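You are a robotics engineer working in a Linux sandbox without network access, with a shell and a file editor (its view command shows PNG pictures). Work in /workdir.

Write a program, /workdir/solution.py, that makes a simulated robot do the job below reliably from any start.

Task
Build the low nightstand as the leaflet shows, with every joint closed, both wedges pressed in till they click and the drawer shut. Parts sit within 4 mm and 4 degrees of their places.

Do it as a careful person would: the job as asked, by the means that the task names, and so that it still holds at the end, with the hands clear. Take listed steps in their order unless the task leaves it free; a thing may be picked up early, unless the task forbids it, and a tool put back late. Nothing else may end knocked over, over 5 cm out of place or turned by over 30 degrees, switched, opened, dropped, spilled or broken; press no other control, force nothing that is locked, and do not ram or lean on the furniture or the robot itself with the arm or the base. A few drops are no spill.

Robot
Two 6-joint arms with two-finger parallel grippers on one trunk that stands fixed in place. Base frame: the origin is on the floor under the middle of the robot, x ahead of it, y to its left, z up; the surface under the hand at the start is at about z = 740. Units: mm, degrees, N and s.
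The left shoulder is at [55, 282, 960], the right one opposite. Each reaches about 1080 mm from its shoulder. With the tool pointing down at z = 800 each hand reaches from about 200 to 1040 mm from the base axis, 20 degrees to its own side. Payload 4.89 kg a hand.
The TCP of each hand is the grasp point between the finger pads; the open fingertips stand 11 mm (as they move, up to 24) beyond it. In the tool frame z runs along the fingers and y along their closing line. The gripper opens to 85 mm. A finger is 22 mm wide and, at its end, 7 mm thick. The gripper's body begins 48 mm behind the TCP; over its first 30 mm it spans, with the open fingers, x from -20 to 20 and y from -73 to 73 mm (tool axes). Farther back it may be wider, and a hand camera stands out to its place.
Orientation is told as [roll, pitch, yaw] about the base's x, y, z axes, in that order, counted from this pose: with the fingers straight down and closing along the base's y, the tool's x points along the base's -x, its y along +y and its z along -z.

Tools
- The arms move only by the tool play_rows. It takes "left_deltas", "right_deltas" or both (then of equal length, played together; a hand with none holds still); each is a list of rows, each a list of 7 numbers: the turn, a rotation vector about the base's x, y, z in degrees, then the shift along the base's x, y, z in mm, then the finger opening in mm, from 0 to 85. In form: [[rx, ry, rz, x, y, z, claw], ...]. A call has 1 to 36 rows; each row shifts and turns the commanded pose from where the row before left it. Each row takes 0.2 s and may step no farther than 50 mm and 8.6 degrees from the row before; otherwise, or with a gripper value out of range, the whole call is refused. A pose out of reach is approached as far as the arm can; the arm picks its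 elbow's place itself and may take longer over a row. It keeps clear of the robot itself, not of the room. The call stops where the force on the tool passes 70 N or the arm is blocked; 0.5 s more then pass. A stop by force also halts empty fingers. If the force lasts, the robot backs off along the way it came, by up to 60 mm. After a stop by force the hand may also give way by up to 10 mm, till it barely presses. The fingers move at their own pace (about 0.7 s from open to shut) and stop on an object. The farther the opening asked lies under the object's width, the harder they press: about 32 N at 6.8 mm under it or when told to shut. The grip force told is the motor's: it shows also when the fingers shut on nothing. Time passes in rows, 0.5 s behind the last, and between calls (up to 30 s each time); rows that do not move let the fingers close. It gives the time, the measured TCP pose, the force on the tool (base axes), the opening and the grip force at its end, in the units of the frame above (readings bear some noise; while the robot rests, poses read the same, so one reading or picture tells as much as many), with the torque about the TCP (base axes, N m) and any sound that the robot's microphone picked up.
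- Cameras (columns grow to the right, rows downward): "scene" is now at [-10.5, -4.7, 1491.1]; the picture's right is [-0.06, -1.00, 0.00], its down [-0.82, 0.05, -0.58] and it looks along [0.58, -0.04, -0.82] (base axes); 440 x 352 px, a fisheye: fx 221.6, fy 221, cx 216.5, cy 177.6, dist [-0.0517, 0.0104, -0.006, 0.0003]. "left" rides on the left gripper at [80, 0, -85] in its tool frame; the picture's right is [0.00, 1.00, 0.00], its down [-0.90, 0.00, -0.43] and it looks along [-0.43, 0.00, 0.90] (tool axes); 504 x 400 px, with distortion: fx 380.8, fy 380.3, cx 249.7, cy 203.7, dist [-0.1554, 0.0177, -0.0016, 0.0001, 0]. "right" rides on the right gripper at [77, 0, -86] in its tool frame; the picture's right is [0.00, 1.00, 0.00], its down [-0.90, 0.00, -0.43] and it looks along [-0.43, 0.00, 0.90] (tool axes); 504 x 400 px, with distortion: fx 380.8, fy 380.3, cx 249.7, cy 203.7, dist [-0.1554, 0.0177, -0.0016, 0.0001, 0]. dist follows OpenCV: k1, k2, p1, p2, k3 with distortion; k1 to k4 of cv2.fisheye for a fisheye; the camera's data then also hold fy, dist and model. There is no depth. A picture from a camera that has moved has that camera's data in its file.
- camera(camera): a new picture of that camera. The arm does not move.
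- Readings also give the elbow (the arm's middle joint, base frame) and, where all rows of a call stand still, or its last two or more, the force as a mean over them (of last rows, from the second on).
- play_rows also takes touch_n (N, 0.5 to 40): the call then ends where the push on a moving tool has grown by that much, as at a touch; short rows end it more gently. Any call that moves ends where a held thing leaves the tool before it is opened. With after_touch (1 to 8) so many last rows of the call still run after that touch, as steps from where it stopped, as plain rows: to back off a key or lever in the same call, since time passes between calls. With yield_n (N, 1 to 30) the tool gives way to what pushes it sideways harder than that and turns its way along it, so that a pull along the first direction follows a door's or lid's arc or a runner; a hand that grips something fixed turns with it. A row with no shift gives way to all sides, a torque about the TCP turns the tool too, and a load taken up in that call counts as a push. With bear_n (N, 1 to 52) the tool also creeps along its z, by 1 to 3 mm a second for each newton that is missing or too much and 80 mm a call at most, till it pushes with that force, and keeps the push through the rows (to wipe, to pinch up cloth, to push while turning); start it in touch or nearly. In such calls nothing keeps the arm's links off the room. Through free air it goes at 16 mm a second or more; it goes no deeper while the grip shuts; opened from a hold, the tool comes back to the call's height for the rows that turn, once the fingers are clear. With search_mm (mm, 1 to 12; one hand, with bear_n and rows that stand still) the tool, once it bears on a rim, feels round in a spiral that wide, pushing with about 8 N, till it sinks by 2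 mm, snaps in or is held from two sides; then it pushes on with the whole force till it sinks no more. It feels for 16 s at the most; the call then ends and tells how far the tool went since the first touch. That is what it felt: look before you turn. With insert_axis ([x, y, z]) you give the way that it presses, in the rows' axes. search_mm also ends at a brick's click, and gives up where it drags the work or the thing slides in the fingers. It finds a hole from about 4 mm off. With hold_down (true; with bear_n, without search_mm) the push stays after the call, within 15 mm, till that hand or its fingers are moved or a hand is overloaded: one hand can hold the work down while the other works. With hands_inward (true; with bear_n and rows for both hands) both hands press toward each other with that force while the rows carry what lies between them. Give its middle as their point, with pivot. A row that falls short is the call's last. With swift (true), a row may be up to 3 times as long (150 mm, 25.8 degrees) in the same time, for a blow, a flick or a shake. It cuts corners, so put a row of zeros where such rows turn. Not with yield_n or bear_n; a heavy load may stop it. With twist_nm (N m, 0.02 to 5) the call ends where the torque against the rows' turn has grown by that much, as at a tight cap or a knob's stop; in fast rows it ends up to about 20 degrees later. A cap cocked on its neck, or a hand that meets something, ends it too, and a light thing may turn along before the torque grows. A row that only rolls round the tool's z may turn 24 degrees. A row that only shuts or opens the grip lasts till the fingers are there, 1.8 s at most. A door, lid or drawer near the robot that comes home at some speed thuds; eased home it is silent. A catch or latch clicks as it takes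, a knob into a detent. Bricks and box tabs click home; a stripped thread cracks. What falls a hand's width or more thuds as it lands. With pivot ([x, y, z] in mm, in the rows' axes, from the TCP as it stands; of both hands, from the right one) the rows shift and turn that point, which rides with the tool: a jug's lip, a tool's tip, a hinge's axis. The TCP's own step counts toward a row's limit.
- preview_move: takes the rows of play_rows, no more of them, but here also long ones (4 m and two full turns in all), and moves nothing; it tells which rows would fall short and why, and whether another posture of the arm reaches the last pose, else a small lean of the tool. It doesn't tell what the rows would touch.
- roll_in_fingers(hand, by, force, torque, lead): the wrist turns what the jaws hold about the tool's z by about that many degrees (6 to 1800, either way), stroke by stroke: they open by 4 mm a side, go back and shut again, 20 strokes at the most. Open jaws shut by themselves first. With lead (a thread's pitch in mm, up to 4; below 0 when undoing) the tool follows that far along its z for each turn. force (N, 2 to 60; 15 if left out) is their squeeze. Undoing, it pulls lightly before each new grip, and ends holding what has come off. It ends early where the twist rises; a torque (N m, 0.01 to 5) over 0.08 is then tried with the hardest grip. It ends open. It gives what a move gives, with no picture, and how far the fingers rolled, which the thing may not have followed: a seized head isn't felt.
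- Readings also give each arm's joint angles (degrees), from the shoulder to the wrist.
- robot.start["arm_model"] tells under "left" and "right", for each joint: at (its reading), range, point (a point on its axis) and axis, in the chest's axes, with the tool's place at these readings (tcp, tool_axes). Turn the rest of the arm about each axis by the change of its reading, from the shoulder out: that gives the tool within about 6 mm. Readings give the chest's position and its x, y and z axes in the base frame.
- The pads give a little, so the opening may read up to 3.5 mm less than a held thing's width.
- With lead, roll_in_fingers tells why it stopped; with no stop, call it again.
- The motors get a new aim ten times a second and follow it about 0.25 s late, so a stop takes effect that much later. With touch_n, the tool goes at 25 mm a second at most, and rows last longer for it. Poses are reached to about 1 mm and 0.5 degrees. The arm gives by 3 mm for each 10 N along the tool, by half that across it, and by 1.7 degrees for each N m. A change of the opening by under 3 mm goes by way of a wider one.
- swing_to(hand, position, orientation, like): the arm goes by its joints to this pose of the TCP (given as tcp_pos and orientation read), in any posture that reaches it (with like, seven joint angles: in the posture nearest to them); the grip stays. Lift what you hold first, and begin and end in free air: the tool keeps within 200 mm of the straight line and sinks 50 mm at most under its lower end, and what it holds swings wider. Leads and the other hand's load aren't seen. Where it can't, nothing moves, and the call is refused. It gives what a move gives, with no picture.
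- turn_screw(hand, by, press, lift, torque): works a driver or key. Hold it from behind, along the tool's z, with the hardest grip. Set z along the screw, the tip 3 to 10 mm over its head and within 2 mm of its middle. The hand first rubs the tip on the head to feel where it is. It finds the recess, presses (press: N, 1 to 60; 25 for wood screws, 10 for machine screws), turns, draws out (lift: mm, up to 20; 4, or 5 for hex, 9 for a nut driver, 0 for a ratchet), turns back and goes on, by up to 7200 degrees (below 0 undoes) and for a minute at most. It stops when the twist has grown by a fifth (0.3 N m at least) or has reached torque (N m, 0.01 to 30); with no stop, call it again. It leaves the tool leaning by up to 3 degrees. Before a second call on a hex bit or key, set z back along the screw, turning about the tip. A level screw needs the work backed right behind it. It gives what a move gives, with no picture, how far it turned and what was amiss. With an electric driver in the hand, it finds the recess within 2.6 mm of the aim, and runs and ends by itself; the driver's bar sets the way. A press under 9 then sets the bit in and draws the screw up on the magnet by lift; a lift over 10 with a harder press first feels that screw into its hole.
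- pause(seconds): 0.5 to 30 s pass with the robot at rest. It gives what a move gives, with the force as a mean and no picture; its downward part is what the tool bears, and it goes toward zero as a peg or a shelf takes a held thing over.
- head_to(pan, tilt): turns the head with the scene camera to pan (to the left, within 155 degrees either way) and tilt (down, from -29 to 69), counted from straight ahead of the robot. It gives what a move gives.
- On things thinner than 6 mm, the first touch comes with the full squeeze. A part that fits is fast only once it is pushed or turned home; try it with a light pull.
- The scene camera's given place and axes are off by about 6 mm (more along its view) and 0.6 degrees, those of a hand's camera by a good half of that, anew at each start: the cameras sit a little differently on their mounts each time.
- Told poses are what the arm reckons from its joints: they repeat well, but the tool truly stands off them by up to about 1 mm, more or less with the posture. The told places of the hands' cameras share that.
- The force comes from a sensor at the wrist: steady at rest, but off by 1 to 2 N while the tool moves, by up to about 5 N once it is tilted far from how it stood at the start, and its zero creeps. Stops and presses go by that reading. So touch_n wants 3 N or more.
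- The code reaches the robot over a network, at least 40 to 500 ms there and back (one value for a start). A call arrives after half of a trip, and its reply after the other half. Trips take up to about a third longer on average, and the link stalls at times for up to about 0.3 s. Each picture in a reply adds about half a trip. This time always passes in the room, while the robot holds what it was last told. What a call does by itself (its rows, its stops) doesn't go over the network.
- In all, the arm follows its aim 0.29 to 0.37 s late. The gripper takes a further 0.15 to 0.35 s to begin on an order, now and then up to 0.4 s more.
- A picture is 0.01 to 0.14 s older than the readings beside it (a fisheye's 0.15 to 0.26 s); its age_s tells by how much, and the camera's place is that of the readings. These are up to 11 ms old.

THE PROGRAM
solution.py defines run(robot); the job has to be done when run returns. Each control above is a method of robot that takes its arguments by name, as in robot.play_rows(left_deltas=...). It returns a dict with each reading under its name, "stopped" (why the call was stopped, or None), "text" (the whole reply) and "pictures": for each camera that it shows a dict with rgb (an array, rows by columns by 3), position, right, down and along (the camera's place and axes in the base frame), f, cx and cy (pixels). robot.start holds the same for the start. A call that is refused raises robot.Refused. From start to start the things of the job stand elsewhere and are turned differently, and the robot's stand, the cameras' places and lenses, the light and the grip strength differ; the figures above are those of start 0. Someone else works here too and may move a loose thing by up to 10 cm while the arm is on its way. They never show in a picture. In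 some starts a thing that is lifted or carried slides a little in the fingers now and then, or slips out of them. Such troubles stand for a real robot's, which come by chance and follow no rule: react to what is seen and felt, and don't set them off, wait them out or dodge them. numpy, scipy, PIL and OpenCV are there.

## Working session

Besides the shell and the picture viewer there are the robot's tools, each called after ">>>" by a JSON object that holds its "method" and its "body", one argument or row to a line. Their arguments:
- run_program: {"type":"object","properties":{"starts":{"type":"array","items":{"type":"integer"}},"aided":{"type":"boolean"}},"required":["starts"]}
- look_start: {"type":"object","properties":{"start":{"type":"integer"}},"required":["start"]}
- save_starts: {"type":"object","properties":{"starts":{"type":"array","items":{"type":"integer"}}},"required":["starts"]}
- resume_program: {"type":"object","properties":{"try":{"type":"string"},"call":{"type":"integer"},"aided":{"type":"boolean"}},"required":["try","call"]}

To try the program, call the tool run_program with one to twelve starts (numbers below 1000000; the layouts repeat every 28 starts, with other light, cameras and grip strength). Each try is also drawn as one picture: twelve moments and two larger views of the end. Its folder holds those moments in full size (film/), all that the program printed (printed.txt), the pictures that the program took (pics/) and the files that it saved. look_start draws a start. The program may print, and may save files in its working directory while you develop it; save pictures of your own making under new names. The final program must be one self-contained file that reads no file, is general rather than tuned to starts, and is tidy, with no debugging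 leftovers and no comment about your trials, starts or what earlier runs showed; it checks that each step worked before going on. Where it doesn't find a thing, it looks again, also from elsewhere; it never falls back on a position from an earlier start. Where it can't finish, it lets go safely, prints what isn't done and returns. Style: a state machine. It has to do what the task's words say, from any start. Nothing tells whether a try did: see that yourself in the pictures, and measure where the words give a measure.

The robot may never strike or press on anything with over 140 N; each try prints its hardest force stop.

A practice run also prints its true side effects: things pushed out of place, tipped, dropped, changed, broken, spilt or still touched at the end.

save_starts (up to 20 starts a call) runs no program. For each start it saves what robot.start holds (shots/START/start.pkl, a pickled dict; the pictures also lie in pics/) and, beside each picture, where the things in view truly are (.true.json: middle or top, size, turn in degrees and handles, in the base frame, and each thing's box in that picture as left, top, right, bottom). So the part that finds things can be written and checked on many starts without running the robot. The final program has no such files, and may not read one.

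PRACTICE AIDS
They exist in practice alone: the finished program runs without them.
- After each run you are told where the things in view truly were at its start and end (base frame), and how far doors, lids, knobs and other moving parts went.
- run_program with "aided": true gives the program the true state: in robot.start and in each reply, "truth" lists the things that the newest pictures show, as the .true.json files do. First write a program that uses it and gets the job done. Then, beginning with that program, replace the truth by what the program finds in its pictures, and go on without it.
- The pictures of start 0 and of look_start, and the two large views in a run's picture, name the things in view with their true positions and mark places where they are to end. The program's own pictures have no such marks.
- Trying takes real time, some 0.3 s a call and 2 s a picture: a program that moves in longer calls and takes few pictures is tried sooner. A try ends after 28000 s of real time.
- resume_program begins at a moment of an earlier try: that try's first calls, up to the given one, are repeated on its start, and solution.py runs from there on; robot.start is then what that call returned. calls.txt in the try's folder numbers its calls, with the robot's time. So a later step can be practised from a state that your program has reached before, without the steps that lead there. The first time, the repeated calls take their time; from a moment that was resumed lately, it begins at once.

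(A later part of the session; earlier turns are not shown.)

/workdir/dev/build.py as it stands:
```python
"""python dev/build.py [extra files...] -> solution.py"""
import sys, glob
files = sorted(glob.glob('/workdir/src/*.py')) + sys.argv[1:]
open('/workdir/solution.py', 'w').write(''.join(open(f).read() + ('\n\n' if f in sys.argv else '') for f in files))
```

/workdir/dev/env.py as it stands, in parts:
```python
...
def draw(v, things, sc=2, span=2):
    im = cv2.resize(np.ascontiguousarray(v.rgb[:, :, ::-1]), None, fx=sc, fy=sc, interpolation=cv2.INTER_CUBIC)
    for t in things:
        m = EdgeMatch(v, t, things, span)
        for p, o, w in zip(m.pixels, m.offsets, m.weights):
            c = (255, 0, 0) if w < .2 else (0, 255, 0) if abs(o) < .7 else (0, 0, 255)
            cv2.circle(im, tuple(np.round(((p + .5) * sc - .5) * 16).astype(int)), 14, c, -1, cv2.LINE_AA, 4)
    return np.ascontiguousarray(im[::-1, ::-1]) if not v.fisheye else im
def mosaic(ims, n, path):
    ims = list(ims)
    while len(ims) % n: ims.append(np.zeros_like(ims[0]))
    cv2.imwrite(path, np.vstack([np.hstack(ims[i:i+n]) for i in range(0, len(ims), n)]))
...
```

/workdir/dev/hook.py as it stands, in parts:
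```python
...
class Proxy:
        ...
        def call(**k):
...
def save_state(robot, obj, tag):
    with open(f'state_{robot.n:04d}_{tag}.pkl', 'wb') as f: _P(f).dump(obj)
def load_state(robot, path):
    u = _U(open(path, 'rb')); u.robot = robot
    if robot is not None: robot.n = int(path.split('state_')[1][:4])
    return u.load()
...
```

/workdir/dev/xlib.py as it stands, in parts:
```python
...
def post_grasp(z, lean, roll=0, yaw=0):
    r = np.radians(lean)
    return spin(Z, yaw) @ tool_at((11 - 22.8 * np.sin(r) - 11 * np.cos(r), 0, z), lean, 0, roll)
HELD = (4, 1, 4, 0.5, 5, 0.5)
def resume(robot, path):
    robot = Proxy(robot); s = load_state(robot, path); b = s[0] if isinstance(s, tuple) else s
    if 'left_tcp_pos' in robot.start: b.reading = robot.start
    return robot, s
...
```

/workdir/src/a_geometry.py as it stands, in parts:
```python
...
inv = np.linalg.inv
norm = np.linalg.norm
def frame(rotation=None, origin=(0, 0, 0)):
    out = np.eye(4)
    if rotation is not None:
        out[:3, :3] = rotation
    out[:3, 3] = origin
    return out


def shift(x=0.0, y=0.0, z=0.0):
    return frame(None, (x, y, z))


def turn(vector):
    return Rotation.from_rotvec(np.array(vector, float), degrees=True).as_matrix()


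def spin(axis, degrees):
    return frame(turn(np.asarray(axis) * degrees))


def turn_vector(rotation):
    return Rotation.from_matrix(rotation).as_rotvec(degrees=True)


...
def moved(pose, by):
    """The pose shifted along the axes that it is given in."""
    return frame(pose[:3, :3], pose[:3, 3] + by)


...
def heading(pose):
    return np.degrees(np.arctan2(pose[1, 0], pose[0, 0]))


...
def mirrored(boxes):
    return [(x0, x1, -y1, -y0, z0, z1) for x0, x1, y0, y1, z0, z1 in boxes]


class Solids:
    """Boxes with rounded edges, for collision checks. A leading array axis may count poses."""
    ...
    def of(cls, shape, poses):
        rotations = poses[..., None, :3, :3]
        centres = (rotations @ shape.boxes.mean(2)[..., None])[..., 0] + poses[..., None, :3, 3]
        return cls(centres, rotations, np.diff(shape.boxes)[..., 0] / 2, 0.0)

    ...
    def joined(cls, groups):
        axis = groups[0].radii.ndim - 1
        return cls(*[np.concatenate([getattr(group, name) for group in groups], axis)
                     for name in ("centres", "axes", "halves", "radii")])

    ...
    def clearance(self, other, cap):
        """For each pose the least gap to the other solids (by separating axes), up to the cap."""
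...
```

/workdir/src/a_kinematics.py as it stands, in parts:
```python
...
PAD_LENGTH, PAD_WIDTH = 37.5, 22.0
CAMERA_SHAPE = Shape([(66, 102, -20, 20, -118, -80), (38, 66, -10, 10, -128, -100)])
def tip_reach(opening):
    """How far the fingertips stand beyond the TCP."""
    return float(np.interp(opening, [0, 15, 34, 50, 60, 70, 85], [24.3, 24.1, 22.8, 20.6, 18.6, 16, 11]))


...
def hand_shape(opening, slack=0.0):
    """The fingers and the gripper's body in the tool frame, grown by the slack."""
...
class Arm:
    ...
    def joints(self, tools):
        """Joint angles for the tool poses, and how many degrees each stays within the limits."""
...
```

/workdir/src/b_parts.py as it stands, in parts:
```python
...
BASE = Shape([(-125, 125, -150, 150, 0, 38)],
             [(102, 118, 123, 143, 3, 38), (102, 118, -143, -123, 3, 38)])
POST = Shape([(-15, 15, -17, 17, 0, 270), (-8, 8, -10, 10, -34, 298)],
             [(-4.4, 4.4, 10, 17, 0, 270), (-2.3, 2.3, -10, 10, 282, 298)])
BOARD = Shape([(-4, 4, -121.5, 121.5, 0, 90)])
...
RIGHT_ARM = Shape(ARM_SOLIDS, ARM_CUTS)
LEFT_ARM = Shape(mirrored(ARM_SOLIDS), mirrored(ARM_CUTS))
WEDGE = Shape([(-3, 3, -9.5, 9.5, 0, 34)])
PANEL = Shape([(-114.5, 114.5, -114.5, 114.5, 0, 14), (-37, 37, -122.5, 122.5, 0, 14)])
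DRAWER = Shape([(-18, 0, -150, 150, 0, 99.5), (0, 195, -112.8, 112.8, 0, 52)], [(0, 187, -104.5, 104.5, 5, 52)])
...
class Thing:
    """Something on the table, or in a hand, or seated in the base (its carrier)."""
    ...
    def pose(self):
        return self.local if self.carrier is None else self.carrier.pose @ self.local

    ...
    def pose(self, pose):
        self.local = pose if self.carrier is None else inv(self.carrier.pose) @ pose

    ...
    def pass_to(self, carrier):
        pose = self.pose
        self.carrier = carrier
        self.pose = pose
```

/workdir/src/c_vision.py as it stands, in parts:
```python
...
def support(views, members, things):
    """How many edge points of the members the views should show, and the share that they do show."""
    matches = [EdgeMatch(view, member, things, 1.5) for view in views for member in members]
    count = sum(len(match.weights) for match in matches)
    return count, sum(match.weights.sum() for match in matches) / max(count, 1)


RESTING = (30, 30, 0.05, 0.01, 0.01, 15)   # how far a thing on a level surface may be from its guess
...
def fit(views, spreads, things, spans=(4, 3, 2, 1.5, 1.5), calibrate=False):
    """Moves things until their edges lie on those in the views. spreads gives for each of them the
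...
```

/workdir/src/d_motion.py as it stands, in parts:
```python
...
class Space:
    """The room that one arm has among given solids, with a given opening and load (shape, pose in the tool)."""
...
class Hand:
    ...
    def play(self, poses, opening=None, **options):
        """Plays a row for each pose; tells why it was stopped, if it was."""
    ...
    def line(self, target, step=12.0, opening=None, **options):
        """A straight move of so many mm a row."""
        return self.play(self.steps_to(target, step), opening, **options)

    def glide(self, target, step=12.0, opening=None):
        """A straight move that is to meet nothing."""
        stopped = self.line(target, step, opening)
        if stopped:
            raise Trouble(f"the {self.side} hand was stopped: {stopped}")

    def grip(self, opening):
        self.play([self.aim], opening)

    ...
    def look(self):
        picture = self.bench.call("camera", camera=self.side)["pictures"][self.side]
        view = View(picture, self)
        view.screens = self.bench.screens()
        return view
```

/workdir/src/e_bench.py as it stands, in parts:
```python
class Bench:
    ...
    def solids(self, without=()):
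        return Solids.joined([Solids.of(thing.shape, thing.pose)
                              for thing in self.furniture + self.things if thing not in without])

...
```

```bash
cd /workdir; d=$(ls -d runs/* | tail -1); echo $d; cat $d/log.txt | cut -c1-260
```

```text
runs/009_start0
25 t=35.7  Rx6 d=[154.9, 37.2, -103.7] c=44 -> [892.8, -309.6, 825.4] [-0.2, -20.1, 0.5] F[-0.4, 0.9, 1.5] M[-0.09, 0.01, -0.05] w=44.0 g=0.3 
26 t=37.7  Rx6 d=[20.5, 0.1, -56.4] c=44 -> [913.6, -310.5, 769.1] [-0.2, -20.2, 0.5] F[-0.5, 1.2, 1.5] M[-0.12, 0.0, -0.07] w=44.0 g=0.1 
27 t=39.2  Rx1 d=[0.0, 0.0, 0.0] c=0 -> [913.5, -310.4, 769.0] [-0.2, -20.2, 0.5] F[-0.2, 0.9, 2.0] M[-0.02, -0.15, 0.04] w=33.9 g=32.1 
28 t=41.0  Rx5 d=[0.0, 0.0, 70.0] c=0 -> [913.5, -310.3, 838.7] [-0.2, -20.2, 0.5] F[-0.6, 0.8, -1.6] M[-0.06, -0.05, -0.05] w=33.9 g=31.6 
29 t=43.4  Rx8 d=[2.9, 151.6, -7.0] c=0 -> [916.5, -158.8, 831.4] [0.0, -20.1, 25.0] F[0.0, -0.1, -0.7] M[0.01, 0.05, 0.0] w=33.9 g=31.0 
30 t=45.5 {'touch_n': 4} Rx6 d=[0.0, 0.0, -30.0] c=0 -> [917.2, -158.6, 809.5] [0.0, -20.2, 25.0] F[-1.0, 0.7, -0.9] M[-0.04, -0.16, -0.03] w=33.9 g=31.3 ["stopped in row 6 (right hand): the force on the tool changed by as much as was asked; the commanded pose
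31 t=46.9  Rx1 d=[0.0, 0.0, 0.0] c=60 -> [916.1, -158.6, 809.5] [0.0, -20.1, 25.0] F[-0.4, 0.2, 0.6] M[0.0, -0.04, -0.01] w=60.5 g=0.0 
32 t=48.5  Rx4 d=[-18.8, -8.8, 56.3] c=60 -> [897.6, -167.6, 865.5] [0.0, -20.2, 25.0] F[-0.6, 0.1, 0.5] M[0.0, -0.08, -0.03] w=60.5 g=0.0 
33 t=48.5 camera{'camera': 'right'} 
post [ 0.01  1.15  0.04  0.35 -0.    0.  ] (298, np.float64(0.9048620281481765))
34 t=56.0  Rx31 d=[41.3, 18.8, -11.8] c=56 -> [938.5, -147.7, 853.6] [0.1, 38.0, -155.2] F[-1.6, 0.2, 0.2] M[0.02, -0.19, -0.06] w=56.3 g=0.0 
35 t=58.0  Rx6 d=[33.6, 15.4, -47.3] c=56 -> [972.5, -132.6, 806.7] [0.1, 38.0, -155.1] F[-1.6, 0.2, 1.0] M[-0.03, -0.16, -0.07] w=56.3 g=0.1 
36 t=59.6  Rx1 d=[0.0, 0.0, 0.0] c=0 -> [972.4, -132.6, 806.5] [0.1, 38.0, -155.1] F[-1.5, 0.2, 0.9] M[0.02, -0.34, -0.1] w=33.9 g=31.9 
37 t=61.2 pause{'seconds': 1} 
38 t=63.2  Rx6 d=[0.0, 0.0, 80.0] c=0 -> [972.9, -132.5, 886.6] [0.1, 38.2, -155.1] F[-1.8, -0.1, -1.7] M[0.07, -0.31, -0.07] w=33.9 g=32.0 
39 t=64.8 pause{'seconds': 1} 
40 t=64.8 camera{'camera': 'right'} 
in hand [-0.37 -0.82 -1.01 -0.17  2.04 -0.02] (114, np.float64(0.8739593089756017))
41 t=72.8  Rx34 d=[83.2, -108.1, 29.8] c=0 -> [1055.5, -240.6, 915.8] [0.2, -54.0, 3.4] F[-2.1, 2.5, -0.5] M[-0.15, 0.01, -0.29] w=33.9 g=31.9 
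42 t=72.8 camera{'camera': 'right'} 
in hand [-0.01 -0.54 -1.52  0.    0.31 -0.05] (118, np.float64(0.9840551460123019))
43 t=74.3  Rx2 d=[2.0, 0.1, -17.0] c=0 -> [1057.3, -240.5, 899.0] [-0.3, -52.2, 4.3] F[-1.0, 1.2, -0.6] M[-0.05, 0.07, -0.13] w=33.9 g=32.2 
44 t=74.3 camera{'camera': 'right'} 
```

```bash
cd /workdir; cat >> dev/env.py <<'E'
_cwd = os.getcwd(); os.chdir('/tmp'); exec(open('/workdir/dev/hook.py').read()); os.chdir(_cwd)
def log(*a): print(*a)
def rel(a, b):
    d = inv(a) @ b
    return np.r_[d[:3, 3], turn_vector(d[:3, :3])].round(2)
E
cat > /tmp/t.py <<'E'
exec(open('/workdir/dev/env.py').read())
b,v=load_state(None,glob.glob('/workdir/runs/009_start0/state*above.pkl')[0])
T={t.name:t for t in b.things}; p=b.right.load; base=T['base']
print(rel(base.pose@shift(110,-133,38),p.pose), p.middle)
a=draw(v,b.things,2)
fit([v],{p:(4,1,4,.5,5,.5),base:RESTING},b.things)
print(rel(base.pose@shift(110,-133,38),p.pose), p.middle, base.middle)
mosaic([a,draw(v,b.things,2)],2,'/tmp/a.png')
E
python /tmp/t.py
```

```text
[-1.35  0.54 41.49 -0.18  0.11  0.22] [1071.55 -239.86  951.53]
[-1.12 -0.85 41.19 -0.16  0.03  0.45] [1071.54 -240.1   951.23] [ 954.59 -113.59  759.02]
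```

View /tmp/a.png

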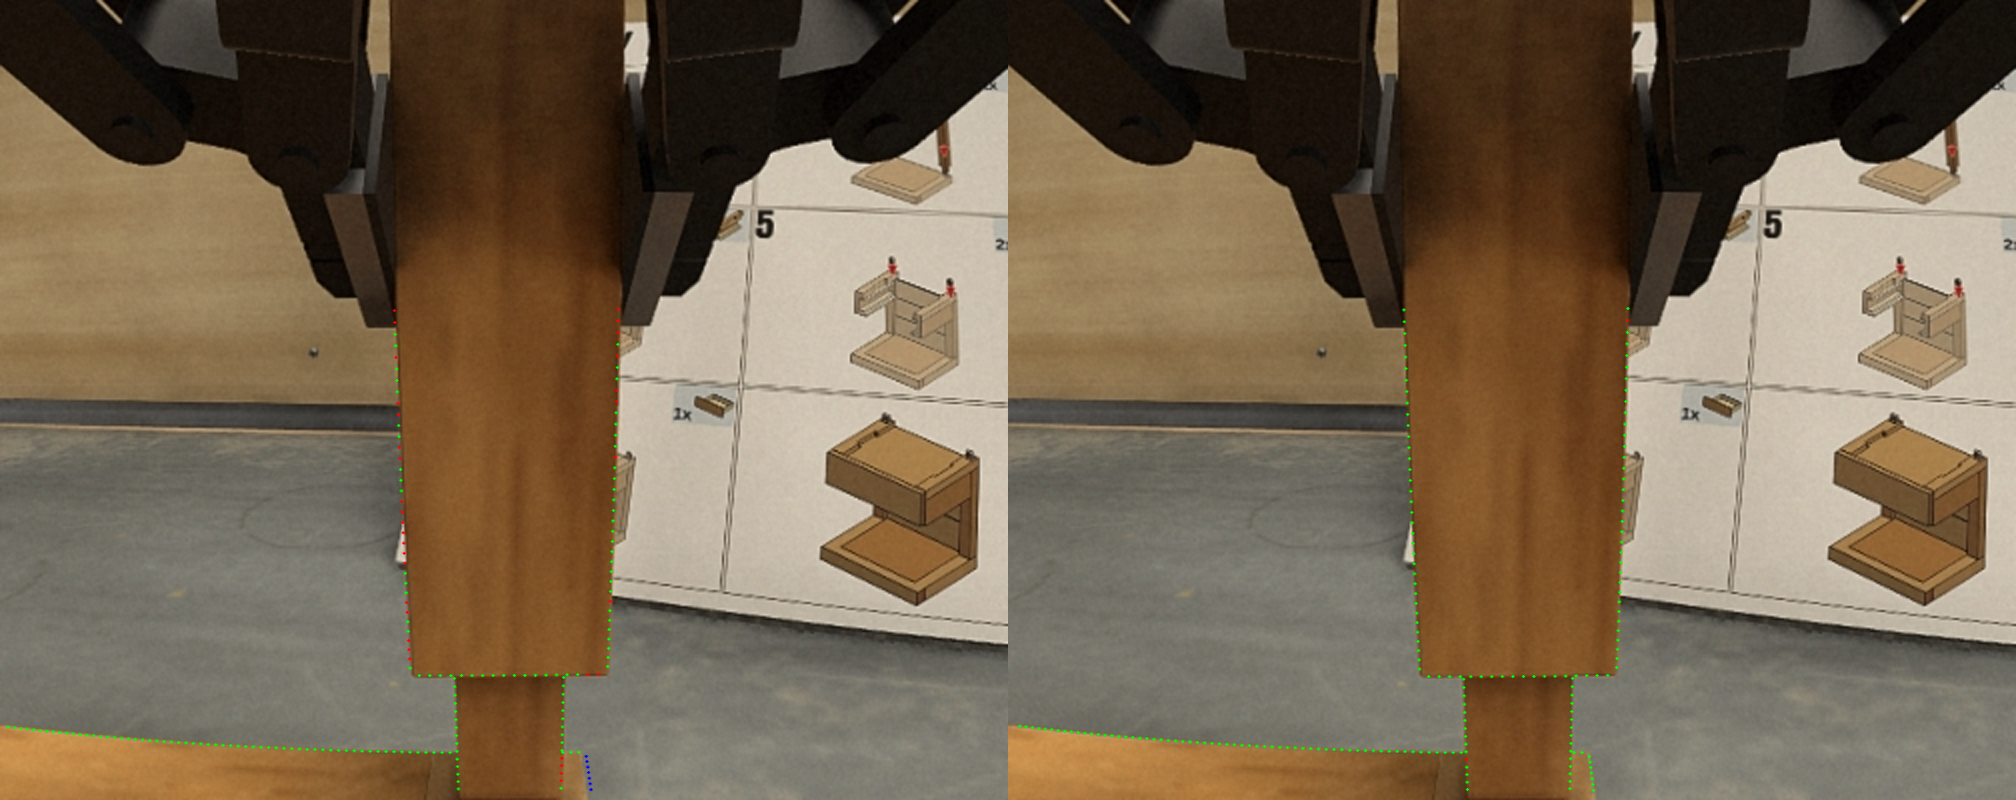

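```bash
cd /workdir; cat > dev/x4.py <<'E'
def run(robot):
    robot, (b, v) = resume(robot, '/workdir/runs/009_start0/state_0044_above.pkl')
    T = {t.name: t for t in b.things}; h = b.right; base = T['base']; p = h.load
    seat = lambda: base.pose @ shift(110, -133, 38)
    h.glide(seat() @ shift(-45, -30, 45) @ inv(p.local))
    v = h.look(); fit([v], {p: HELD, base: RESTING}, b.things); log(base.middle, rel(seat(), p.pose), support([v], [base], b.things))
    save_state(robot, (b, v), 'aside')
    def err(tag): log(tag, rel(seat(), p.pose))
    h.glide(seat() @ shift(0, 0, 40) @ inv(p.local)); err('above')
    h.line(moved(h.aim, -16 * Z), 2, touch_n=4); err('touch')
    h.play([h.aim] * 3, bear_n=15, search_mm=3, insert_axis=[0, 0, -1]); err('search')
    l0 = p.local; v = h.look(); fit([v], {p: HELD}, b.things); log('in hand', rel(l0, p.local)); err('seen')
    h.line(moved(h.aim, -45 * Z), 4, touch_n=20); err('push')
    l0 = p.local; v = h.look(); fit([v], {p: HELD}, b.things); log('in hand', rel(l0, p.local)); err('seen')
    save_state(robot, (b, v), 'in')
    h.line(moved(h.aim, 10 * Z), 2, touch_n=9); err('pull')
    b.call('pause', seconds=1)
    h.line(moved(h.aim, -15 * Z), 2, touch_n=15); err('push')
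    v = h.look()
E
python dev/build.py dev/hook.py dev/xlib.py dev/x4.py
cat > dev/last.sh <<'E'
#!/bin/bash
# last run's log, shortened
d=$(ls -d /workdir/runs/* | tail -1); echo $d
sed -e "s/the commanded pose now lies on the row's line, as far along as the tool got//; s/the force on the tool changed by as much as was asked/TOUCH/; s/ (right hand)//; s/ (left hand)//" $d/log.txt | tail -n ${1:-60} | cut -c1-${2:-420}
E
chmod +x dev/last.sh
```

```text
(no output)
```

>>> {"method": "resume_program", "body": {
  "try": "009_start0",
  "call": 44
}}

```text
start 0: the program ran to its end; ended at 94 s after 12 calls; force stops 0; side effects: low post is still touched; picture: runs/010_start0/film.png
truly, at the start (base frame, mm): nightstand base middle [954.0, -114.0, 759.0], turned -86.0 degrees; grooved post middle [923.0, -309.0, 755.0], turned -90.0 degrees; left side arm middle [781.0, -579.0, 765.0], turned 148.0 degrees; grooved post middle [899.0, -381.0, 755.0], turned -89.0 degrees; right side arm middle [951.0, -552.0, 765.0], turned 29.0 degrees; back board middle [900.0, 97.0, 791.0], turned 0.0 degrees; back board middle [900.0, 147.0, 791.0], turned 0.0 degrees; back board middle [900.0, 197.0, 791.0], turned 0.0 degrees; lugged top panel middle [900.0, 247.0, 861.0], turned 0.0 degrees; oak-fronted drawer box middle [919.0, 404.0, 790.0], turned 173.0 degrees; walnut wedge middle [753.0, -80.0, 765.0], turned -90.0 degrees; walnut wedge middle [753.0, -140.0, 765.0], turned -90.0 degrees
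truly, at the end (base frame, mm): nightstand base middle [954.0, -114.0, 759.0], turned -86.0 degrees; grooved post middle [1073.0, -239.0, 909.0], turned 94.0 degrees; back board middle [900.0, 97.0, 791.0], turned 0.0 degrees; back board middle [900.0, 147.0, 791.0], turned 0.0 degrees; back board middle [900.0, 197.0, 791.0], turned 0.0 degrees; lugged top panel middle [900.0, 247.0, 861.0], turned 0.0 degrees; oak-fronted drawer box middle [919.0, 404.0, 790.0], turned 173.0 degrees; leaflet middle [1291.0, -405.0, 873.0], turned -106.0 degrees
```

```bash
cd /workdir; dev/last.sh 60 600; cat $(ls -d runs/* | tail -1)/calls.txt | tail -4
```

```text
/workdir/runs/010_start0
45 t=76.4  Rx5 d=[-42.9, -32.9, 3.0] c=0 -> [1014.4, -273.7, 899.5] [0.0, -52.3, 3.8] F[-1.3, 1.4, -1.0] M[-0.05, 0.0, -0.16] w=33.9 g=31.9 
46 t=76.4 camera{'camera': 'right'} 
[ 955.28 -115.4   759.02] [-50.49 -29.47  42.81   0.1    0.44  -0.11] (108, np.float64(0.8183347477071713))
47 t=78.5  Rx5 d=[46.6, 33.2, -5.9] c=0 -> [1060.8, -241.0, 893.3] [0.0, -52.4, 3.9] F[-2.1, 1.9, -0.3] M[-0.11, -0.01, -0.22] w=33.9 g=31.7 
above [-1.86  0.05 36.62  0.1   0.34 -0.01]
48 t=80.8 {'touch_n': 4} Rx8 d=[0.0, 0.0, -16.0] c=0 -> [1061.8, -240.9, 882.2] [0.6, -52.4, 3.4] F[-2.3, 2.5, -1.0] M[-0.08, -0.07, -0.26] w=33.9 g=31.6 ["stopped in row 8: TOUCH; "]
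touch [-0.85  0.58 25.52  0.47  0.34 -0.03]
49 t=85.3 {'bear_n': 15, 'search_mm': 3, 'insert_axis': [0, 0, -1]} Rx3 d=[0.0, 0.0, 0.0] c=0 -> [1061.6, -240.1, 856.9] [-0.3, -53.6, 4.1] F[-3.0, 2.3, 3.1] M[-0.05, -0.06, -0.18] w=33.9 g=31.7 ['the right tool went since the first touch: [0.6, 0.5, -8.1]', 'stopped in row 3: it sank and bears again, or is held from two sides; the commanded pose is now the measured one']
search [ 0.64  0.64  0.48 -0.08 -0.86 -0.04]
50 t=85.3 camera{'camera': 'right'} 
in hand [-0.12  0.15 -0.4   0.08 -0.24 -0.05]
seen [ 0.52  0.79  0.08  0.01 -1.1  -0.09]
51 t=87.4 {'touch_n': 20} Rx12 d=[0.0, 0.0, -45.0] c=0 -> [1062.0, -240.1, 855.4] [-0.3, -54.5, 4.0] F[-0.6, 2.6, 1.6] M[-0.12, -0.19, -0.27] w=33.9 g=32.1 ["stopped in row 6: TOUCH; "]
push [ 2.16  0.75 -1.21  0.01 -2.   -0.19]
52 t=87.4 camera{'camera': 'right'} 
in hand [-2.52 -0.02 -0.29  0.11  1.59 -0.01]
seen [-0.35  0.74 -1.59  0.12 -0.41 -0.2 ]
53 t=89.5 {'touch_n': 9} Rx5 d=[0.0, 0.0, 10.0] c=0 -> [1062.4, -240.1, 865.3] [0.0, -53.4, 3.8] F[-1.9, 1.3, -1.1] M[-0.05, -0.05, -0.18] w=33.9 g=31.7 
pull [-1.47  0.96  8.11  0.29  0.69 -0.15]
54 t=91.0 pause{'seconds': 1} 
55 t=93.5 {'touch_n': 15} Rx8 d=[0.0, 0.0, -15.0] c=0 -> [1062.1, -239.8, 855.4] [-0.3, -53.7, 4.0] F[-2.5, 2.0, 7.8] M[-0.18, 0.05, -0.24] w=33.9 g=31.9 
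push [-1.33  1.03 -1.74  0.12  0.39 -0.2 ]
56 t=93.5 camera{'camera': 'right'} 
53 89.5 s play_rows
54 91.0 s pause
55 93.5 s play_rows
56 93.6 s camera
```

```bash
cd /workdir; cat > dev/x4.py <<'E'
def truth(robot, *names):
    log('TRUTH', [(t['name'], t['centre'], t['yaw'], t['tilt']) for t in robot.truth if any(n in t['name'] for n in names)])
def run(robot):
    robot, (b, v) = resume(robot, '/workdir/runs/010_start0/state_0052_in.pkl')
    T = {t.name: t for t in b.things}; h = b.right; base = T['base']; p = h.load
    h.grip(50); h.load = None; p.pass_to(base); p.local = shift(110, -133, 38)
    g = post_grasp(70, 52)
    h.glide(p.pose @ g, 5); h.grip(0)
    B0 = base.pose; th0 = heading(B0); c0 = B0[:3, 3]; c1 = np.array([970, -140, 740.])
    for k in range(1, 7):
        poses = []
        for s in np.linspace(k - 1, k, 8)[1:] / 6:
            B = frame(turn(Z * (th0 - 66 * s)), c0 + (c1 - c0) * min(1, 2 * s))
            poses.append(B @ p.local @ g)
        log('slack', h.arm.joints(np.array(poses))[1].min())
        h.play(poses); log('want', B[:3, 3], heading(B) - 90)
        if k % 2 == 0: b.call('camera', camera='scene'); truth(robot, 'base', 'post')
    base.pose = B
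    h.grip(70); b.call('camera', camera='scene'); truth(robot, 'base', 'post')
    h.glide(h.aim @ shift(z=-60))
    v = h.look()
    save_state(robot, (b, v), 'turned')
E
python dev/build.py dev/hook.py dev/xlib.py dev/x4.py
```

```text
(no output)
```

>>> {"method": "resume_program", "body": {
  "try": "010_start0",
  "call": 52,
  "aided": true
}}

```text
start 0: the program ran to its end; ended at 109 s after 16 calls; force stops 0; side effects: none; picture: runs/011_start0/film.png
truly, at the start (base frame, mm): nightstand base middle [954.0, -114.0, 759.0], turned -86.0 degrees; grooved post middle [923.0, -309.0, 755.0], turned -90.0 degrees; left side arm middle [781.0, -579.0, 765.0], turned 148.0 degrees; grooved post middle [899.0, -381.0, 755.0], turned -89.0 degrees; right side arm middle [951.0, -552.0, 765.0], turned 29.0 degrees; back board middle [900.0, 97.0, 791.0], turned 0.0 degrees; back board middle [900.0, 147.0, 791.0], turned 0.0 degrees; back board middle [900.0, 197.0, 791.0], turned 0.0 degrees; lugged top panel middle [900.0, 247.0, 861.0], turned 0.0 degrees; oak-fronted drawer box middle [919.0, 404.0, 790.0], turned 173.0 degrees; walnut wedge middle [753.0, -80.0, 765.0], turned -90.0 degrees; walnut wedge middle [753.0, -140.0, 765.0], turned -90.0 degrees
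truly, at the end (base frame, mm): nightstand base middle [939.0, -163.0, 759.0], turned -129.0 degrees; grooved post middle [941.0, -336.0, 909.0], turned 51.0 degrees; left side arm middle [781.0, -579.0, 765.0], turned 148.0 degrees; grooved post middle [899.0, -381.0, 755.0], turned -89.0 degrees; right side arm middle [951.0, -552.0, 765.0], turned 29.0 degrees; back board middle [900.0, 97.0, 791.0], turned 0.0 degrees; back board middle [900.0, 147.0, 791.0], turned 0.0 degrees; back board middle [900.0, 197.0, 791.0], turned 0.0 degrees; lugged top panel middle [900.0, 247.0, 861.0], turned 0.0 degrees; oak-fronted drawer box middle [919.0, 404.0, 790.0], turned 173.0 degrees; leaflet middle [1291.0, -405.0, 873.0], turned -106.0 degrees
```

```bash
cd /workdir; dev/last.sh 60 300
```

```text
/workdir/runs/011_start0
53 t=89.0  Rx1 d=[0.0, 0.0, 0.0] c=50 -> [1062.1, -240.0, 855.3] [0.0, -53.4, 3.8] F[-2.2, 2.2, 1.1] M[-0.14, -0.08, -0.26] w=50.4 g=0.3 
54 t=90.2  Rx2 d=[-1.7, -1.5, -7.4] c=50 -> [1060.3, -241.9, 847.7] [-0.3, -51.1, 4.0] F[-2.2, 1.7, 1.5] M[-0.11, -0.04, -0.2] w=50.4 g=0.0 
55 t=91.8  Rx1 d=[0.0, 0.0, 0.0] c=0 -> [1060.2, -240.8, 848.2] [0.0, -51.1, 3.9] F[-1.6, 3.6, 2.0] M[0.05, 0.03, -0.12] w=33.9 g=32.0 
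slack 28.795772828447795
56 t=94.0  Rx7 d=[-21.1, -25.9, -0.0] c=0 -> [1039.2, -267.3, 848.1] [-0.3, -51.3, -5.5] F[-0.1, 3.8, 1.8] M[-0.1, -0.01, 0.57] w=33.9 g=31.6 
want [ 960.19 -123.6   740.01] -97.14057391979975
slack 31.638064068879586
57 t=96.3  Rx7 d=[-24.0, -20.6, -0.0] c=0 -> [1015.2, -287.4, 848.2] [-0.1, -51.2, -16.0] F[0.4, 3.4, 1.6] M[-0.02, 0.1, 0.77] w=35.2 g=31.5 
want [ 965.09 -131.8   740.01] -108.14057391979975
58 t=96.3 camera{'camera': 'scene'} 
TRUTH [('nightstand base', [948.0, -139.0, 759.0], -102.0, 0), ('grooved post', [1028.0, -291.0, 910.0], 77.0, 0)]
slack 33.830696488307524
59 t=98.7  Rx7 d=[-25.8, -14.9, -0.0] c=0 -> [989.7, -302.8, 848.0] [0.0, -51.1, -27.1] F[0.2, 3.1, 1.6] M[-0.1, 0.17, 0.78] w=36.0 g=31.3 
want [ 970. -140.  740.] -119.14057391979975
slack 35.59416417286015
60 t=100.9  Rx7 d=[-31.5, -0.7, 0.0] c=0 -> [958.4, -303.6, 847.9] [-0.1, -51.0, -38.1] F[0.7, 1.4, 2.5] M[-0.06, 0.34, 0.7] w=36.8 g=31.6 
want [ 970. -140.  740.] -130.14057391979975
61 t=100.9 camera{'camera': 'scene'} 
TRUTH [('nightstand base', [939.0, -143.0, 759.0], -119.0, 0), ('grooved post', [969.0, -312.0, 910.0], 59.0, 0)]
slack 30.27237293977521
62 t=103.3  Rx7 d=[-31.0, 5.3, 0.0] c=0 -> [931.1, -303.8, 847.7] [0.3, -51.5, -51.0] F[16.8, -7.3, 3.1] M[0.09, 0.24, -0.04] w=35.5 g=32.0 
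want [ 970. -140.  740.] -141.14057391979975
slack 24.588513673973296
63 t=104.8  Rx7 d=[-29.4, 11.1, 0.0] c=0 -> [917.6, -295.3, 847.1] [-0.1, -51.1, -54.2] F[-0.6, 2.2, 2.4] M[0.07, 0.15, -0.1] w=0.0 g=24.7 ['stopped in row 5: the held thing left the tool; the commanded pose is now the measured one']
want [ 970. -140.  740.] -152.14057391979975
64 t=104.8 camera{'camera': 'scene'} 
TRUTH [('nightstand base', [939.0, -163.0, 759.0], -129.0, 0), ('grooved post', [941.0, -336.0, 909.0], 51.0, 0)]
65 t=106.7  Rx1 d=[0.0, 0.0, 0.0] c=70 -> [918.0, -295.1, 847.5] [0.0, -51.1, -54.1] F[-1.0, 2.3, 2.8] M[0.11, 0.15, -0.1] w=70.7 g=0.1 
66 t=106.7 camera{'camera': 'scene'} 
TRUTH [('nightstand base', [939.0, -163.0, 759.0], -129.0, 0), ('grooved post', [941.0, -336.0, 909.0], 51.0, 0)]
67 t=108.7  Rx5 d=[-27.2, 37.9, 37.7] c=70 -> [890.5, -257.2, 884.8] [0.1, -51.1, -54.1] F[-0.1, 1.6, 1.9] M[0.1, 0.18, -0.12] w=70.7 g=0.0 
68 t=108.7 camera{'camera': 'right'} 
```

```bash
cd /workdir; cat > src/g_grasps.py <<'E'


# ---------------------------------------------------------------------------
# Grasps
# ---------------------------------------------------------------------------
DENSITY = 7.3e-6      # N/mm3
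PAD_TWIST = 230.0     # N mm that the whole pads hold about their closing line
BACK_OFF, LIFT = 50.0, 40.0


class Grasps:
    """Tool poses in a part's frame, from clamps: (closing axis, box whose two faces the pads press)."""

    def __init__(self, shape, clamps, spacing=12.0, farthest=65.0):
        self.shape = shape
        self.weight = DENSITY * np.diff(shape.boxes).prod((1, 2)).sum()
        found = [self._from_clamp(axis, np.reshape(box, (3, 2)), spacing, farthest) for axis, box in clamps]
        self.poses, self.widths, self.covers = [np.concatenate(column) for column in zip(*found)]
        self.all = np.arange(len(self.poses))

    def _from_clamp(self, axis, box, spacing, farthest):
        width, middle = float(box[axis, 1] - box[axis, 0]), box.mean(1)
        b, c = np.delete(np.eye(3), axis, 0)
        grid = [np.unique(np.clip(m + np.arange(-20, 21) * spacing, low + 3, high - 3)) if a != axis else [m]
                for a, (m, (low, high)) in enumerate(zip(np.clip(self.shape.centroid, *box.T), box))]
        grid[axis] = [middle[axis]]
        spots = np.array(list(itertools.product(*grid)))
        spots = spots[norm(np.delete(spots - self.shape.centroid, axis, 1), axis=1) <= farthest]
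        poses = np.array([frame(np.column_stack([np.cross(y, z), y, z]), spot - (tip_reach(width) - 13) * z)
                          for z in [np.cos(a) * b + np.sin(a) * c for a in np.radians(np.arange(0, 360, 15))]
                          for y in (np.cross(b, c), np.cross(c, b)) for spot in spots])
        pad = np.array([(x * PAD_WIDTH, 0, tip_reach(width) - z * PAD_LENGTH, 1)
                        for x in np.linspace(-0.42, 0.42, 6) for z in np.linspace(0.05, 0.95, 10)])
        touched = (poses @ pad.T)[:, :3]
        covers = ((touched > box[:, :1]) & (touched < box[:, 1:])).all(1).mean(1)
        keep = covers > min(0.3, 0.45 * covers.max())
        part = Solids.of(self.shape, np.eye(4))
        for opening, least in ((width + 1, 0.0), (width + 8, 2.0)):
            hand = [Solids.of(shape, poses[keep]) for shape in (hand_shape(round(opening)), CAMERA_SHAPE)]
            keep[keep] = (hand[0].clearance(part, 3) >= least) & (hand[1].clearance(part, 8) >= 6)
        return poses[keep], np.full(keep.sum(), width), covers[keep]

    def strain(self, chosen, poses):
        """The share of the pads' hold that the part's weight takes up at its poses, by twisting."""
        lever = np.cross(self.poses[chosen, :3, 1], self.shape.centroid - self.poses[chosen, :3, 3])
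        return self.weight * np.abs((lever * poses[..., 2, :3]).sum(-1)) / (PAD_TWIST * np.sqrt(self.covers[chosen]))

    def costs(self, hand, chosen, poses, obstacles):
        """The cost of holding the part in each of the chosen ways at all of the poses, and of letting go
        at the first; infinite where that cannot be done. Without obstacles, only the reach counts."""
        tools = [pose @ self.poses[chosen] for pose in poses]
        tools.append(tools[0] @ shift(z=-BACK_OFF))
        joints, slacks = zip(*[hand.arm.joints(tool) for tool in tools])
        slack, strain = np.min(slacks, 0), self.strain(chosen, poses[0])
        costs = np.maximum(14 - slack, 0) / 7 + 2 * strain ** 2
        costs[(slack < 0) | (strain > 0.8) | (np.ptp(joints, axis=0).max(1) > 90)] = np.inf
        for width in np.unique(self.widths[chosen]) if obstacles is not None else ():
            for stage, at in enumerate(joints):
                rows = np.flatnonzero(np.isfinite(costs) & (self.widths[chosen] == width))
                if len(rows):
                    opening = width + (8 if stage in (0, len(poses)) else 0)
                    gaps = Space(hand.arm, obstacles, opening).clearance(at[rows], 10)
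                    costs[rows] += np.where(gaps < 1, np.inf, (10 - gaps) ** 2 / 50 / (1 + stage))
        return costs


ARM_CLAMPS = [(1, (-60, 15, -17, 17, 0, 28)), (1, (-140, -60, -17, 9, 0, 28)), (1, (-216, -140, -17, 17, 0, 28)),
              (2, (-211, -20, -1, 17, -10, 28)), (2, (-215, -20, -1, 33, -80, -73))]


@functools.lru_cache(None)
def grasps_of(shape):
    body = (-15, 15, -17, 17, 0, 270)
    if shape is POST:
        return Grasps(shape, [(0, body), (1, body)], 10.0, 72.0)
    if shape is BOARD:
        return Grasps(shape, [(0, shape.boxes[0])], 14.0, 90.0)
    if shape in (RIGHT_ARM, LEFT_ARM):
        axes, boxes = zip(*ARM_CLAMPS)
        boxes = boxes if shape is RIGHT_ARM else mirrored(boxes)
        return Grasps(shape, list(zip(axes, boxes)), 9.0, 62.0)
    if shape is WEDGE:
        return Grasps(shape, [(axis, shape.boxes[0]) for axis in (0, 1)], 4.0)
    if shape is PANEL:
        return Grasps(shape, [(2, shape.boxes[0])], 15.0, 116.0)
    return Grasps(shape, [(0, (-18, 0, -150, 150, 0, 99.5))], 12.0, 60.0)
E
cat > /tmp/t.py <<'E'
exec(open('/workdir/dev/env.py').read())
b=load_state(None,'/workdir/runs/008_start0/state_0024_surveyed.pkl')
T={t.name:t for t in b.things}
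for n,s in dict(post=POST,board=BOARD,ra=RIGHT_ARM,la=LEFT_ARM,w=WEDGE,panel=PANEL,dr=DRAWER).items():
    t0=time.time(); g=grasps_of(s); print(n,len(g.all),g.weight.round(1),s.centroid,dict(zip(*np.unique(g.widths,return_counts=True))),round(time.time()-t0,1))
for n in ('p1','p2','la','ra','b2','b0','b1','w1','w2','panel','dr'):
    t=T[n]; g=grasps_of(t.shape)
    for h in b.hands:
        t0=time.time(); c=g.costs(h,g.all,[t.pose,moved(t.pose,LIFT*Z)],b.solids([t])); 
        if np.isfinite(c).any():
            i=np.argmin(c+2*(1-g.covers)); print(n,h.side,np.isfinite(c).sum(),c[i].round(2),g.covers[i].round(2),g.widths[i],(t.pose@g.poses[i])[:3,3],(t.pose@g.poses[i])[:3,2],round(time.time()-t0,2))
E
python /tmp/t.py
```

```text
post 3305 2.0 [ -0.    -0.81 133.03] {np.float64(30.0): np.int64(1645), np.float64(34.0): np.int64(1660)} 0.9
board 1024 1.3 [ 0.  0. 45.] {np.float64(8.0): np.int64(1024)} 0.3
ra 167 4.4 [-112.62   -1.21  -24.35] {np.float64(26.0): np.int64(102), np.float64(34.0): np.int64(39), np.float64(38.0): np.int64(26)} 0.8
la 167 4.4 [-112.62    1.21  -24.35] {np.float64(26.0): np.int64(102), np.float64(34.0): np.int64(39), np.float64(38.0): np.int64(26)} 0.9
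w 2304 0.0 [ 0.  0. 17.] {np.float64(6.0): np.int64(2008), np.float64(19.0): np.int64(296)} 0.2
panel 1192 7.2 [0. 0. 7.] {np.float64(14.0): np.int64(1192)} 1.1
dr 172 7.2 [47.02  0.   34.27] {np.float64(18.0): np.int64(172)} 0.2
p1 right 41 0.31 0.4 34.0 [ 920.95 -310.24  776.81] [-0.  0. -1.] 0.05
p2 right 218 0.0 0.5 34.0 [ 897.18 -381.78  774.79] [ 0. -0. -1.] 0.12
la right 10 0.0 0.4 38.0 [ 815.98 -571.4   780.24] [-0. -0. -1.] 0.01
b2 left 217 0.06 0.8 8.0 [872.    95.71 830.14] [ 0. -0. -1.] 0.07
b2 right 129 0.69 1.0 8.0 [894.4   95.68 814.64] [ 0.5  -0.   -0.87] 0.04
b0 left 242 0.0 0.8 8.0 [899.86 145.83 830.17] [-0. -0. -1.] 0.07
b0 right 92 0.86 1.0 8.0 [866.26 145.88 814.67] [ 0.5  -0.   -0.87] 0.03
w1 left 62 0.3 0.4 6.0 [753.01 -81.07 790.22] [ 0. -0. -1.] 0.1
w1 right 85 0.3 0.4 6.0 [753.01 -81.07 790.22] [ 0. -0. -1.] 0.14
w2 left 55 0.3 0.4 6.0 [ 752.97 -140.92  790.22] [ 0. -0. -1.] 0.1
w2 right 84 0.3 0.4 6.0 [ 752.97 -140.92  790.22] [ 0. -0. -1.] 0.18
panel left 27 0.02 1.0 14.0 [896.98 245.57 961.31] [ 0.26  0.   -0.97] 0.01
dr left 66 0.0 1.0 18.0 [930.99 499.31 809.16] [-0. -0. -1.] 0.02
```

```bash
cd /workdir; sed -i 's/^PANEL = .*/PANEL = Shape([(-114.5, 114.5, -114.5, 114.5, 0, 14), (-37, 37, 114.5, 122.5, 0, 14), (-37, 37, -122.5, -114.5, 0, 14)])/' src/b_parts.py
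cat > dev/feas.py <<'E'
exec(open('/workdir/dev/env.py').read())
b=load_state(None,'/workdir/runs/008_start0/state_0024_surveyed.pkl')
T={t.name:t for t in b.things}
T['panel'].shape=PANEL
fixed=[t for t in b.furniture]+[T[n] for n in ('blk','rack')]
def up(z): return shift(z=z)
steps=[('postL',POST,shift(110,133,38)@spin(Z,180),[up(50)],lambda g:(g.poses[:,2,3]<135)&(g.poses[:,2,2]<.05)&(g.covers>.45),None),
 ('board1',BOARD,shift(110,0,38+8),[up(130),up(310)],lambda g:g.poses[:,2,2]<-.5,None),
 ('board2',BOARD,shift(110,0,128),[up(220)],lambda g:g.poses[:,2,2]<-.5,None),
 ('board3',BOARD,shift(110,0,218),[up(130)],lambda g:g.poses[:,2,2]<-.5,None),
 ('armL',LEFT_ARM,shift(110,133,308),[up(35),shift(-20,0,35)],None,None),
 ('armR',RIGHT_ARM,shift(110,-133,308),[up(35),shift(-20,0,35)],None,None),
 ('wL',WEDGE,shift(110,133,320),[up(30)],lambda g:g.poses[:,2,2]<-.2,None),
 ('wR',WEDGE,shift(110,-133,320),[up(30)],lambda g:g.poses[:,2,2]<-.2,None),
 ('panel',PANEL,shift(10,0,308),[up(40)],None,'panel'),
 ('drawer',DRAWER,shift(-106-60,0,235),[shift(-150,0,5)],None,'dr')]
def study(th,xc,yc,verbose=False):
    B=frame(turn(Z*th),(xc,yc,740)); built=[Thing('',BASE,B),Thing('',POST,B@shift(110,-133,38))]; out=[]
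    for name,shape,seat,way,filt,src in steps:
        g=grasps_of(shape); ch=g.all if filt is None else g.all[filt(g)]
        obs=Solids.joined([Solids.of(t.shape,t.pose) for t in fixed+built+([T['panel']] if name not in('panel','drawer') else [])])
        r=[]
        for h in b.hands:
            c=g.costs(h,ch,[B@seat]+[B@w@seat for w in way],obs)+2*(1-g.covers[ch])
            if src and np.isfinite(c).any(): c=c+g.costs(h,ch,[T[src].pose,up(40)@T[src].pose],b.solids([T[src]]+[T[k] for k in ('b0','b1','b2','panel')]))
            i=np.argmin(c); r.append('%s%4.1f'%(h.side[0],c[i]) if np.isfinite(c[i]) else '  -  ')
            if verbose and np.isfinite(c[i]):
                for w in np.unique(g.widths[ch]):
                    i=np.argmin(c+99*(g.widths[ch]!=w))
                    if np.isfinite(c[i]) and g.widths[ch][i]==w:
                        P=B@seat@g.poses[ch[i]]; print('   ',name,h.side,c[i].round(1),np.isfinite(c).sum(),'w',w,'cover',g.covers[ch[i]].round(2),'local',g.poses[ch[i]][:3,3],'dir',P[:3,2],'cam',P[:3,0],h.arm.joints(P[None]))
        out.append('/'.join(r)); built.append(Thing('',shape,B@seat))
    print(th,xc,yc,' | '.join(out))
if __name__=='__main__':
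    print(' '*12,'   |    '.join('%6s'%s[0] for s in steps))
    for a in [(-90,850,-297),(-90,870,-297),(-90,900,-297),(-90,928,-280),(-90,928,-240),(-90,928,-180),(-75,900,-275),(-75,930,-230),(-60,920,-250),(-105,890,-275),(-120,915,-255),(-120,950,-180),(-45,920,-230)]: study(*a)
    study(-90,860,-297,True)
E
python dev/feas.py
```

```text
              postL   |    board1   |    board2   |    board3   |      armL   |      armR   |        wL   |        wR   |     panel   |    drawer
-90 850 -297   -  /  -   |   -  /r 3.2 |   -  /r 0.1 |   -  /r 0.0 |   -  /  -   | l 1.5/r 0.7 |   -  /  -   |   -  /r 2.4 | l 0.8/  -   | l 0.8/  -  
-90 870 -297   -  /  -   |   -  /r 3.6 |   -  /r 0.1 |   -  /r 0.0 |   -  /  -   | l 3.1/r 0.7 |   -  /  -   |   -  /r 2.4 | l 0.8/  -   | l 1.4/  -  
-90 900 -297   -  /  -   |   -  /  -   |   -  /r 1.3 |   -  /r 0.0 |   -  /  -   |   -  /r 0.7 |   -  /  -   |   -  /r 2.4 | l 1.7/  -   | l 1.6/  -  
-90 928 -280   -  /  -   |   -  /  -   |   -  /r 2.0 |   -  /r 0.2 |   -  /  -   |   -  /r 0.7 |   -  /  -   |   -  /r 2.4 | l 3.9/  -   | l 2.3/  -  
-90 928 -240   -  /  -   |   -  /  -   |   -  /  -   |   -  /r 0.2 |   -  /  -   |   -  /r 0.7 |   -  /  -   |   -  /r 2.4 | l 1.5/  -   | l 2.0/  -  
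-90 928 -180   -  /  -   |   -  /  -   |   -  /  -   |   -  /r 0.2 |   -  /  -   | l 1.2/r 0.7 |   -  /  -   |   -  /r 2.4 | l 0.8/  -   | l 1.3/  -  
-75 900 -275   -  /  -   |   -  /  -   |   -  /r 0.3 |   -  /r 0.0 |   -  /  -   |   -  /r 0.7 |   -  /  -   |   -  /r 2.4 | l 0.0/  -   | l 0.6/  -  
-75 930 -230   -  /  -   |   -  /  -   |   -  /r 0.9 |   -  /r 0.2 |   -  /  -   |   -  /r 0.7 |   -  /  -   |   -  /r 2.4 | l 0.1/  -   | l 0.6/  -  
-60 920 -250   -  /  -   |   -  /  -   |   -  /  -   |   -  /r 0.0 |   -  /r 1.2 |   -  /r 0.7 |   -  /  -   |   -  /r 2.9 | l 0.0/  -   | l 1.6/  -  
-105 890 -275   -  /r 0.4 |   -  /r 3.4 |   -  /r 0.1 |   -  /r 0.0 |   -  /  -   |   -  /r 0.7 |   -  /  -   | l 3.1/r 2.4 |   -  /  -   |   -  /  -  
-120 915 -255   -  /r 0.2 |   -  /r 2.7 |   -  /r 0.0 |   -  /r 0.0 |   -  /  -   |   -  /r 0.7 |   -  /  -   | l 2.9/r 2.4 |   -  /  -   |   -  /  -  
-120 950 -180   -  /r 0.2 |   -  /  -   |   -  /r 0.0 |   -  /r 0.0 |   -  /  -   |   -  /r 0.7 |   -  /  -   | l 2.9/r 2.4 |   -  /  -   |   -  /  -  
-45 920 -230   -  /  -   |   -  /  -   |   -  /  -   |   -  /r 0.6 |   -  /r 1.2 |   -  /r 0.7 |   -  /  -   |   -  /r 4.0 | l 0.0/  -   |   -  /  -  
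    board1 right 3.3 2 w 8.0 cover 0.4 local [  0.   -42.    98.19] dir [-0. -0. -1.] cam [ 1.  0. -0.] (array([[ -9.2 ,  41.9 ,  70.6 , 112.51,  90.  , 170.8 ]]), array([2.2]))
    board2 right 0.1 45 w 8.0 cover 1.0 local [ 0.   39.1  69.81] dir [ 0.26  0.   -0.97] cam [-0.97 -0.   -0.26] (array([[ -8.98,  43.94,  63.89, 122.65,  87.69,  -8.68]]), array([49.89]))
    board3 right 0.0 176 w 8.0 cover 1.0 local [ 0.   11.1  69.81] dir [ 0.26  0.   -0.97] cam [-0.97 -0.   -0.26] (array([[ -9.32,  36.55,  63.05, 114.41,  87.6 ,  -9.  ]]), array([49.05]))
    armR left 2.2 4 w 26.0 cover 0.45 local [-119.94   -4.     32.32] dir [ 0.   -0.71 -0.71] cam [ 0.   -0.71  0.71] (array([[ 29.91,  58.12,  28.62, 113.24,  52.2 , 129.13]]), array([14.62]))
    armR right 0.7 90 w 26.0 cover 0.63 local [-109.94   -4.     27.99] dir [-0.    0.26 -0.97] cam [ 0.   -0.97 -0.26] (array([[ -6.41,  22.41,  73.47,  94.16,  75.1 , -96.64]]), array([53.59]))
    armR right 2.1 90 w 34.0 cover 0.57 local [-144.1     0.     26.49] dir [-0.    0.5  -0.87] cam [ 0.   -0.87 -0.5 ] (array([[ -8.47,  23.13,  75.42,  93.69,  60.36, -99.76]]), array([44.36]))
    wR right 2.4 5 w 6.0 cover 0.4 local [ 0.    0.   42.22] dir [-0. -0. -1.] cam [-1. -0.  0.] (array([[-10.47,  22.32,  68.98,  91.3 ,  90.  , -10.47]]), array([49.53]))
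    panel left 0.8 14 w 14.0 cover 0.65 local [-114.62   -5.56    7.  ] dir [ 0.5  -0.87  0.  ] cam [-0.87 -0.5   0.  ] (array([[ 21.05,  72.26,  37.81, 200.06,  51.05,  90.  ]]), array([23.81]))
    drawer left 1.3 8 w 18.0 cover 0.92 local [-9.    4.3  89.97] dir [ 0.71  0.   -0.71] cam [0.71 0.   0.71] (array([[  31.31,   56.66,   36.63,  133.79,  111.56, -156.73]]), array([16.27]))
-90 860 -297   -  /  -   |   -  /r 3.3 |   -  /r 0.1 |   -  /r 0.0 |   -  /  -   | l 2.2/r 0.7 |   -  /  -   |   -  /r 2.4 | l 0.8/  -   | l 1.3/  -  
```

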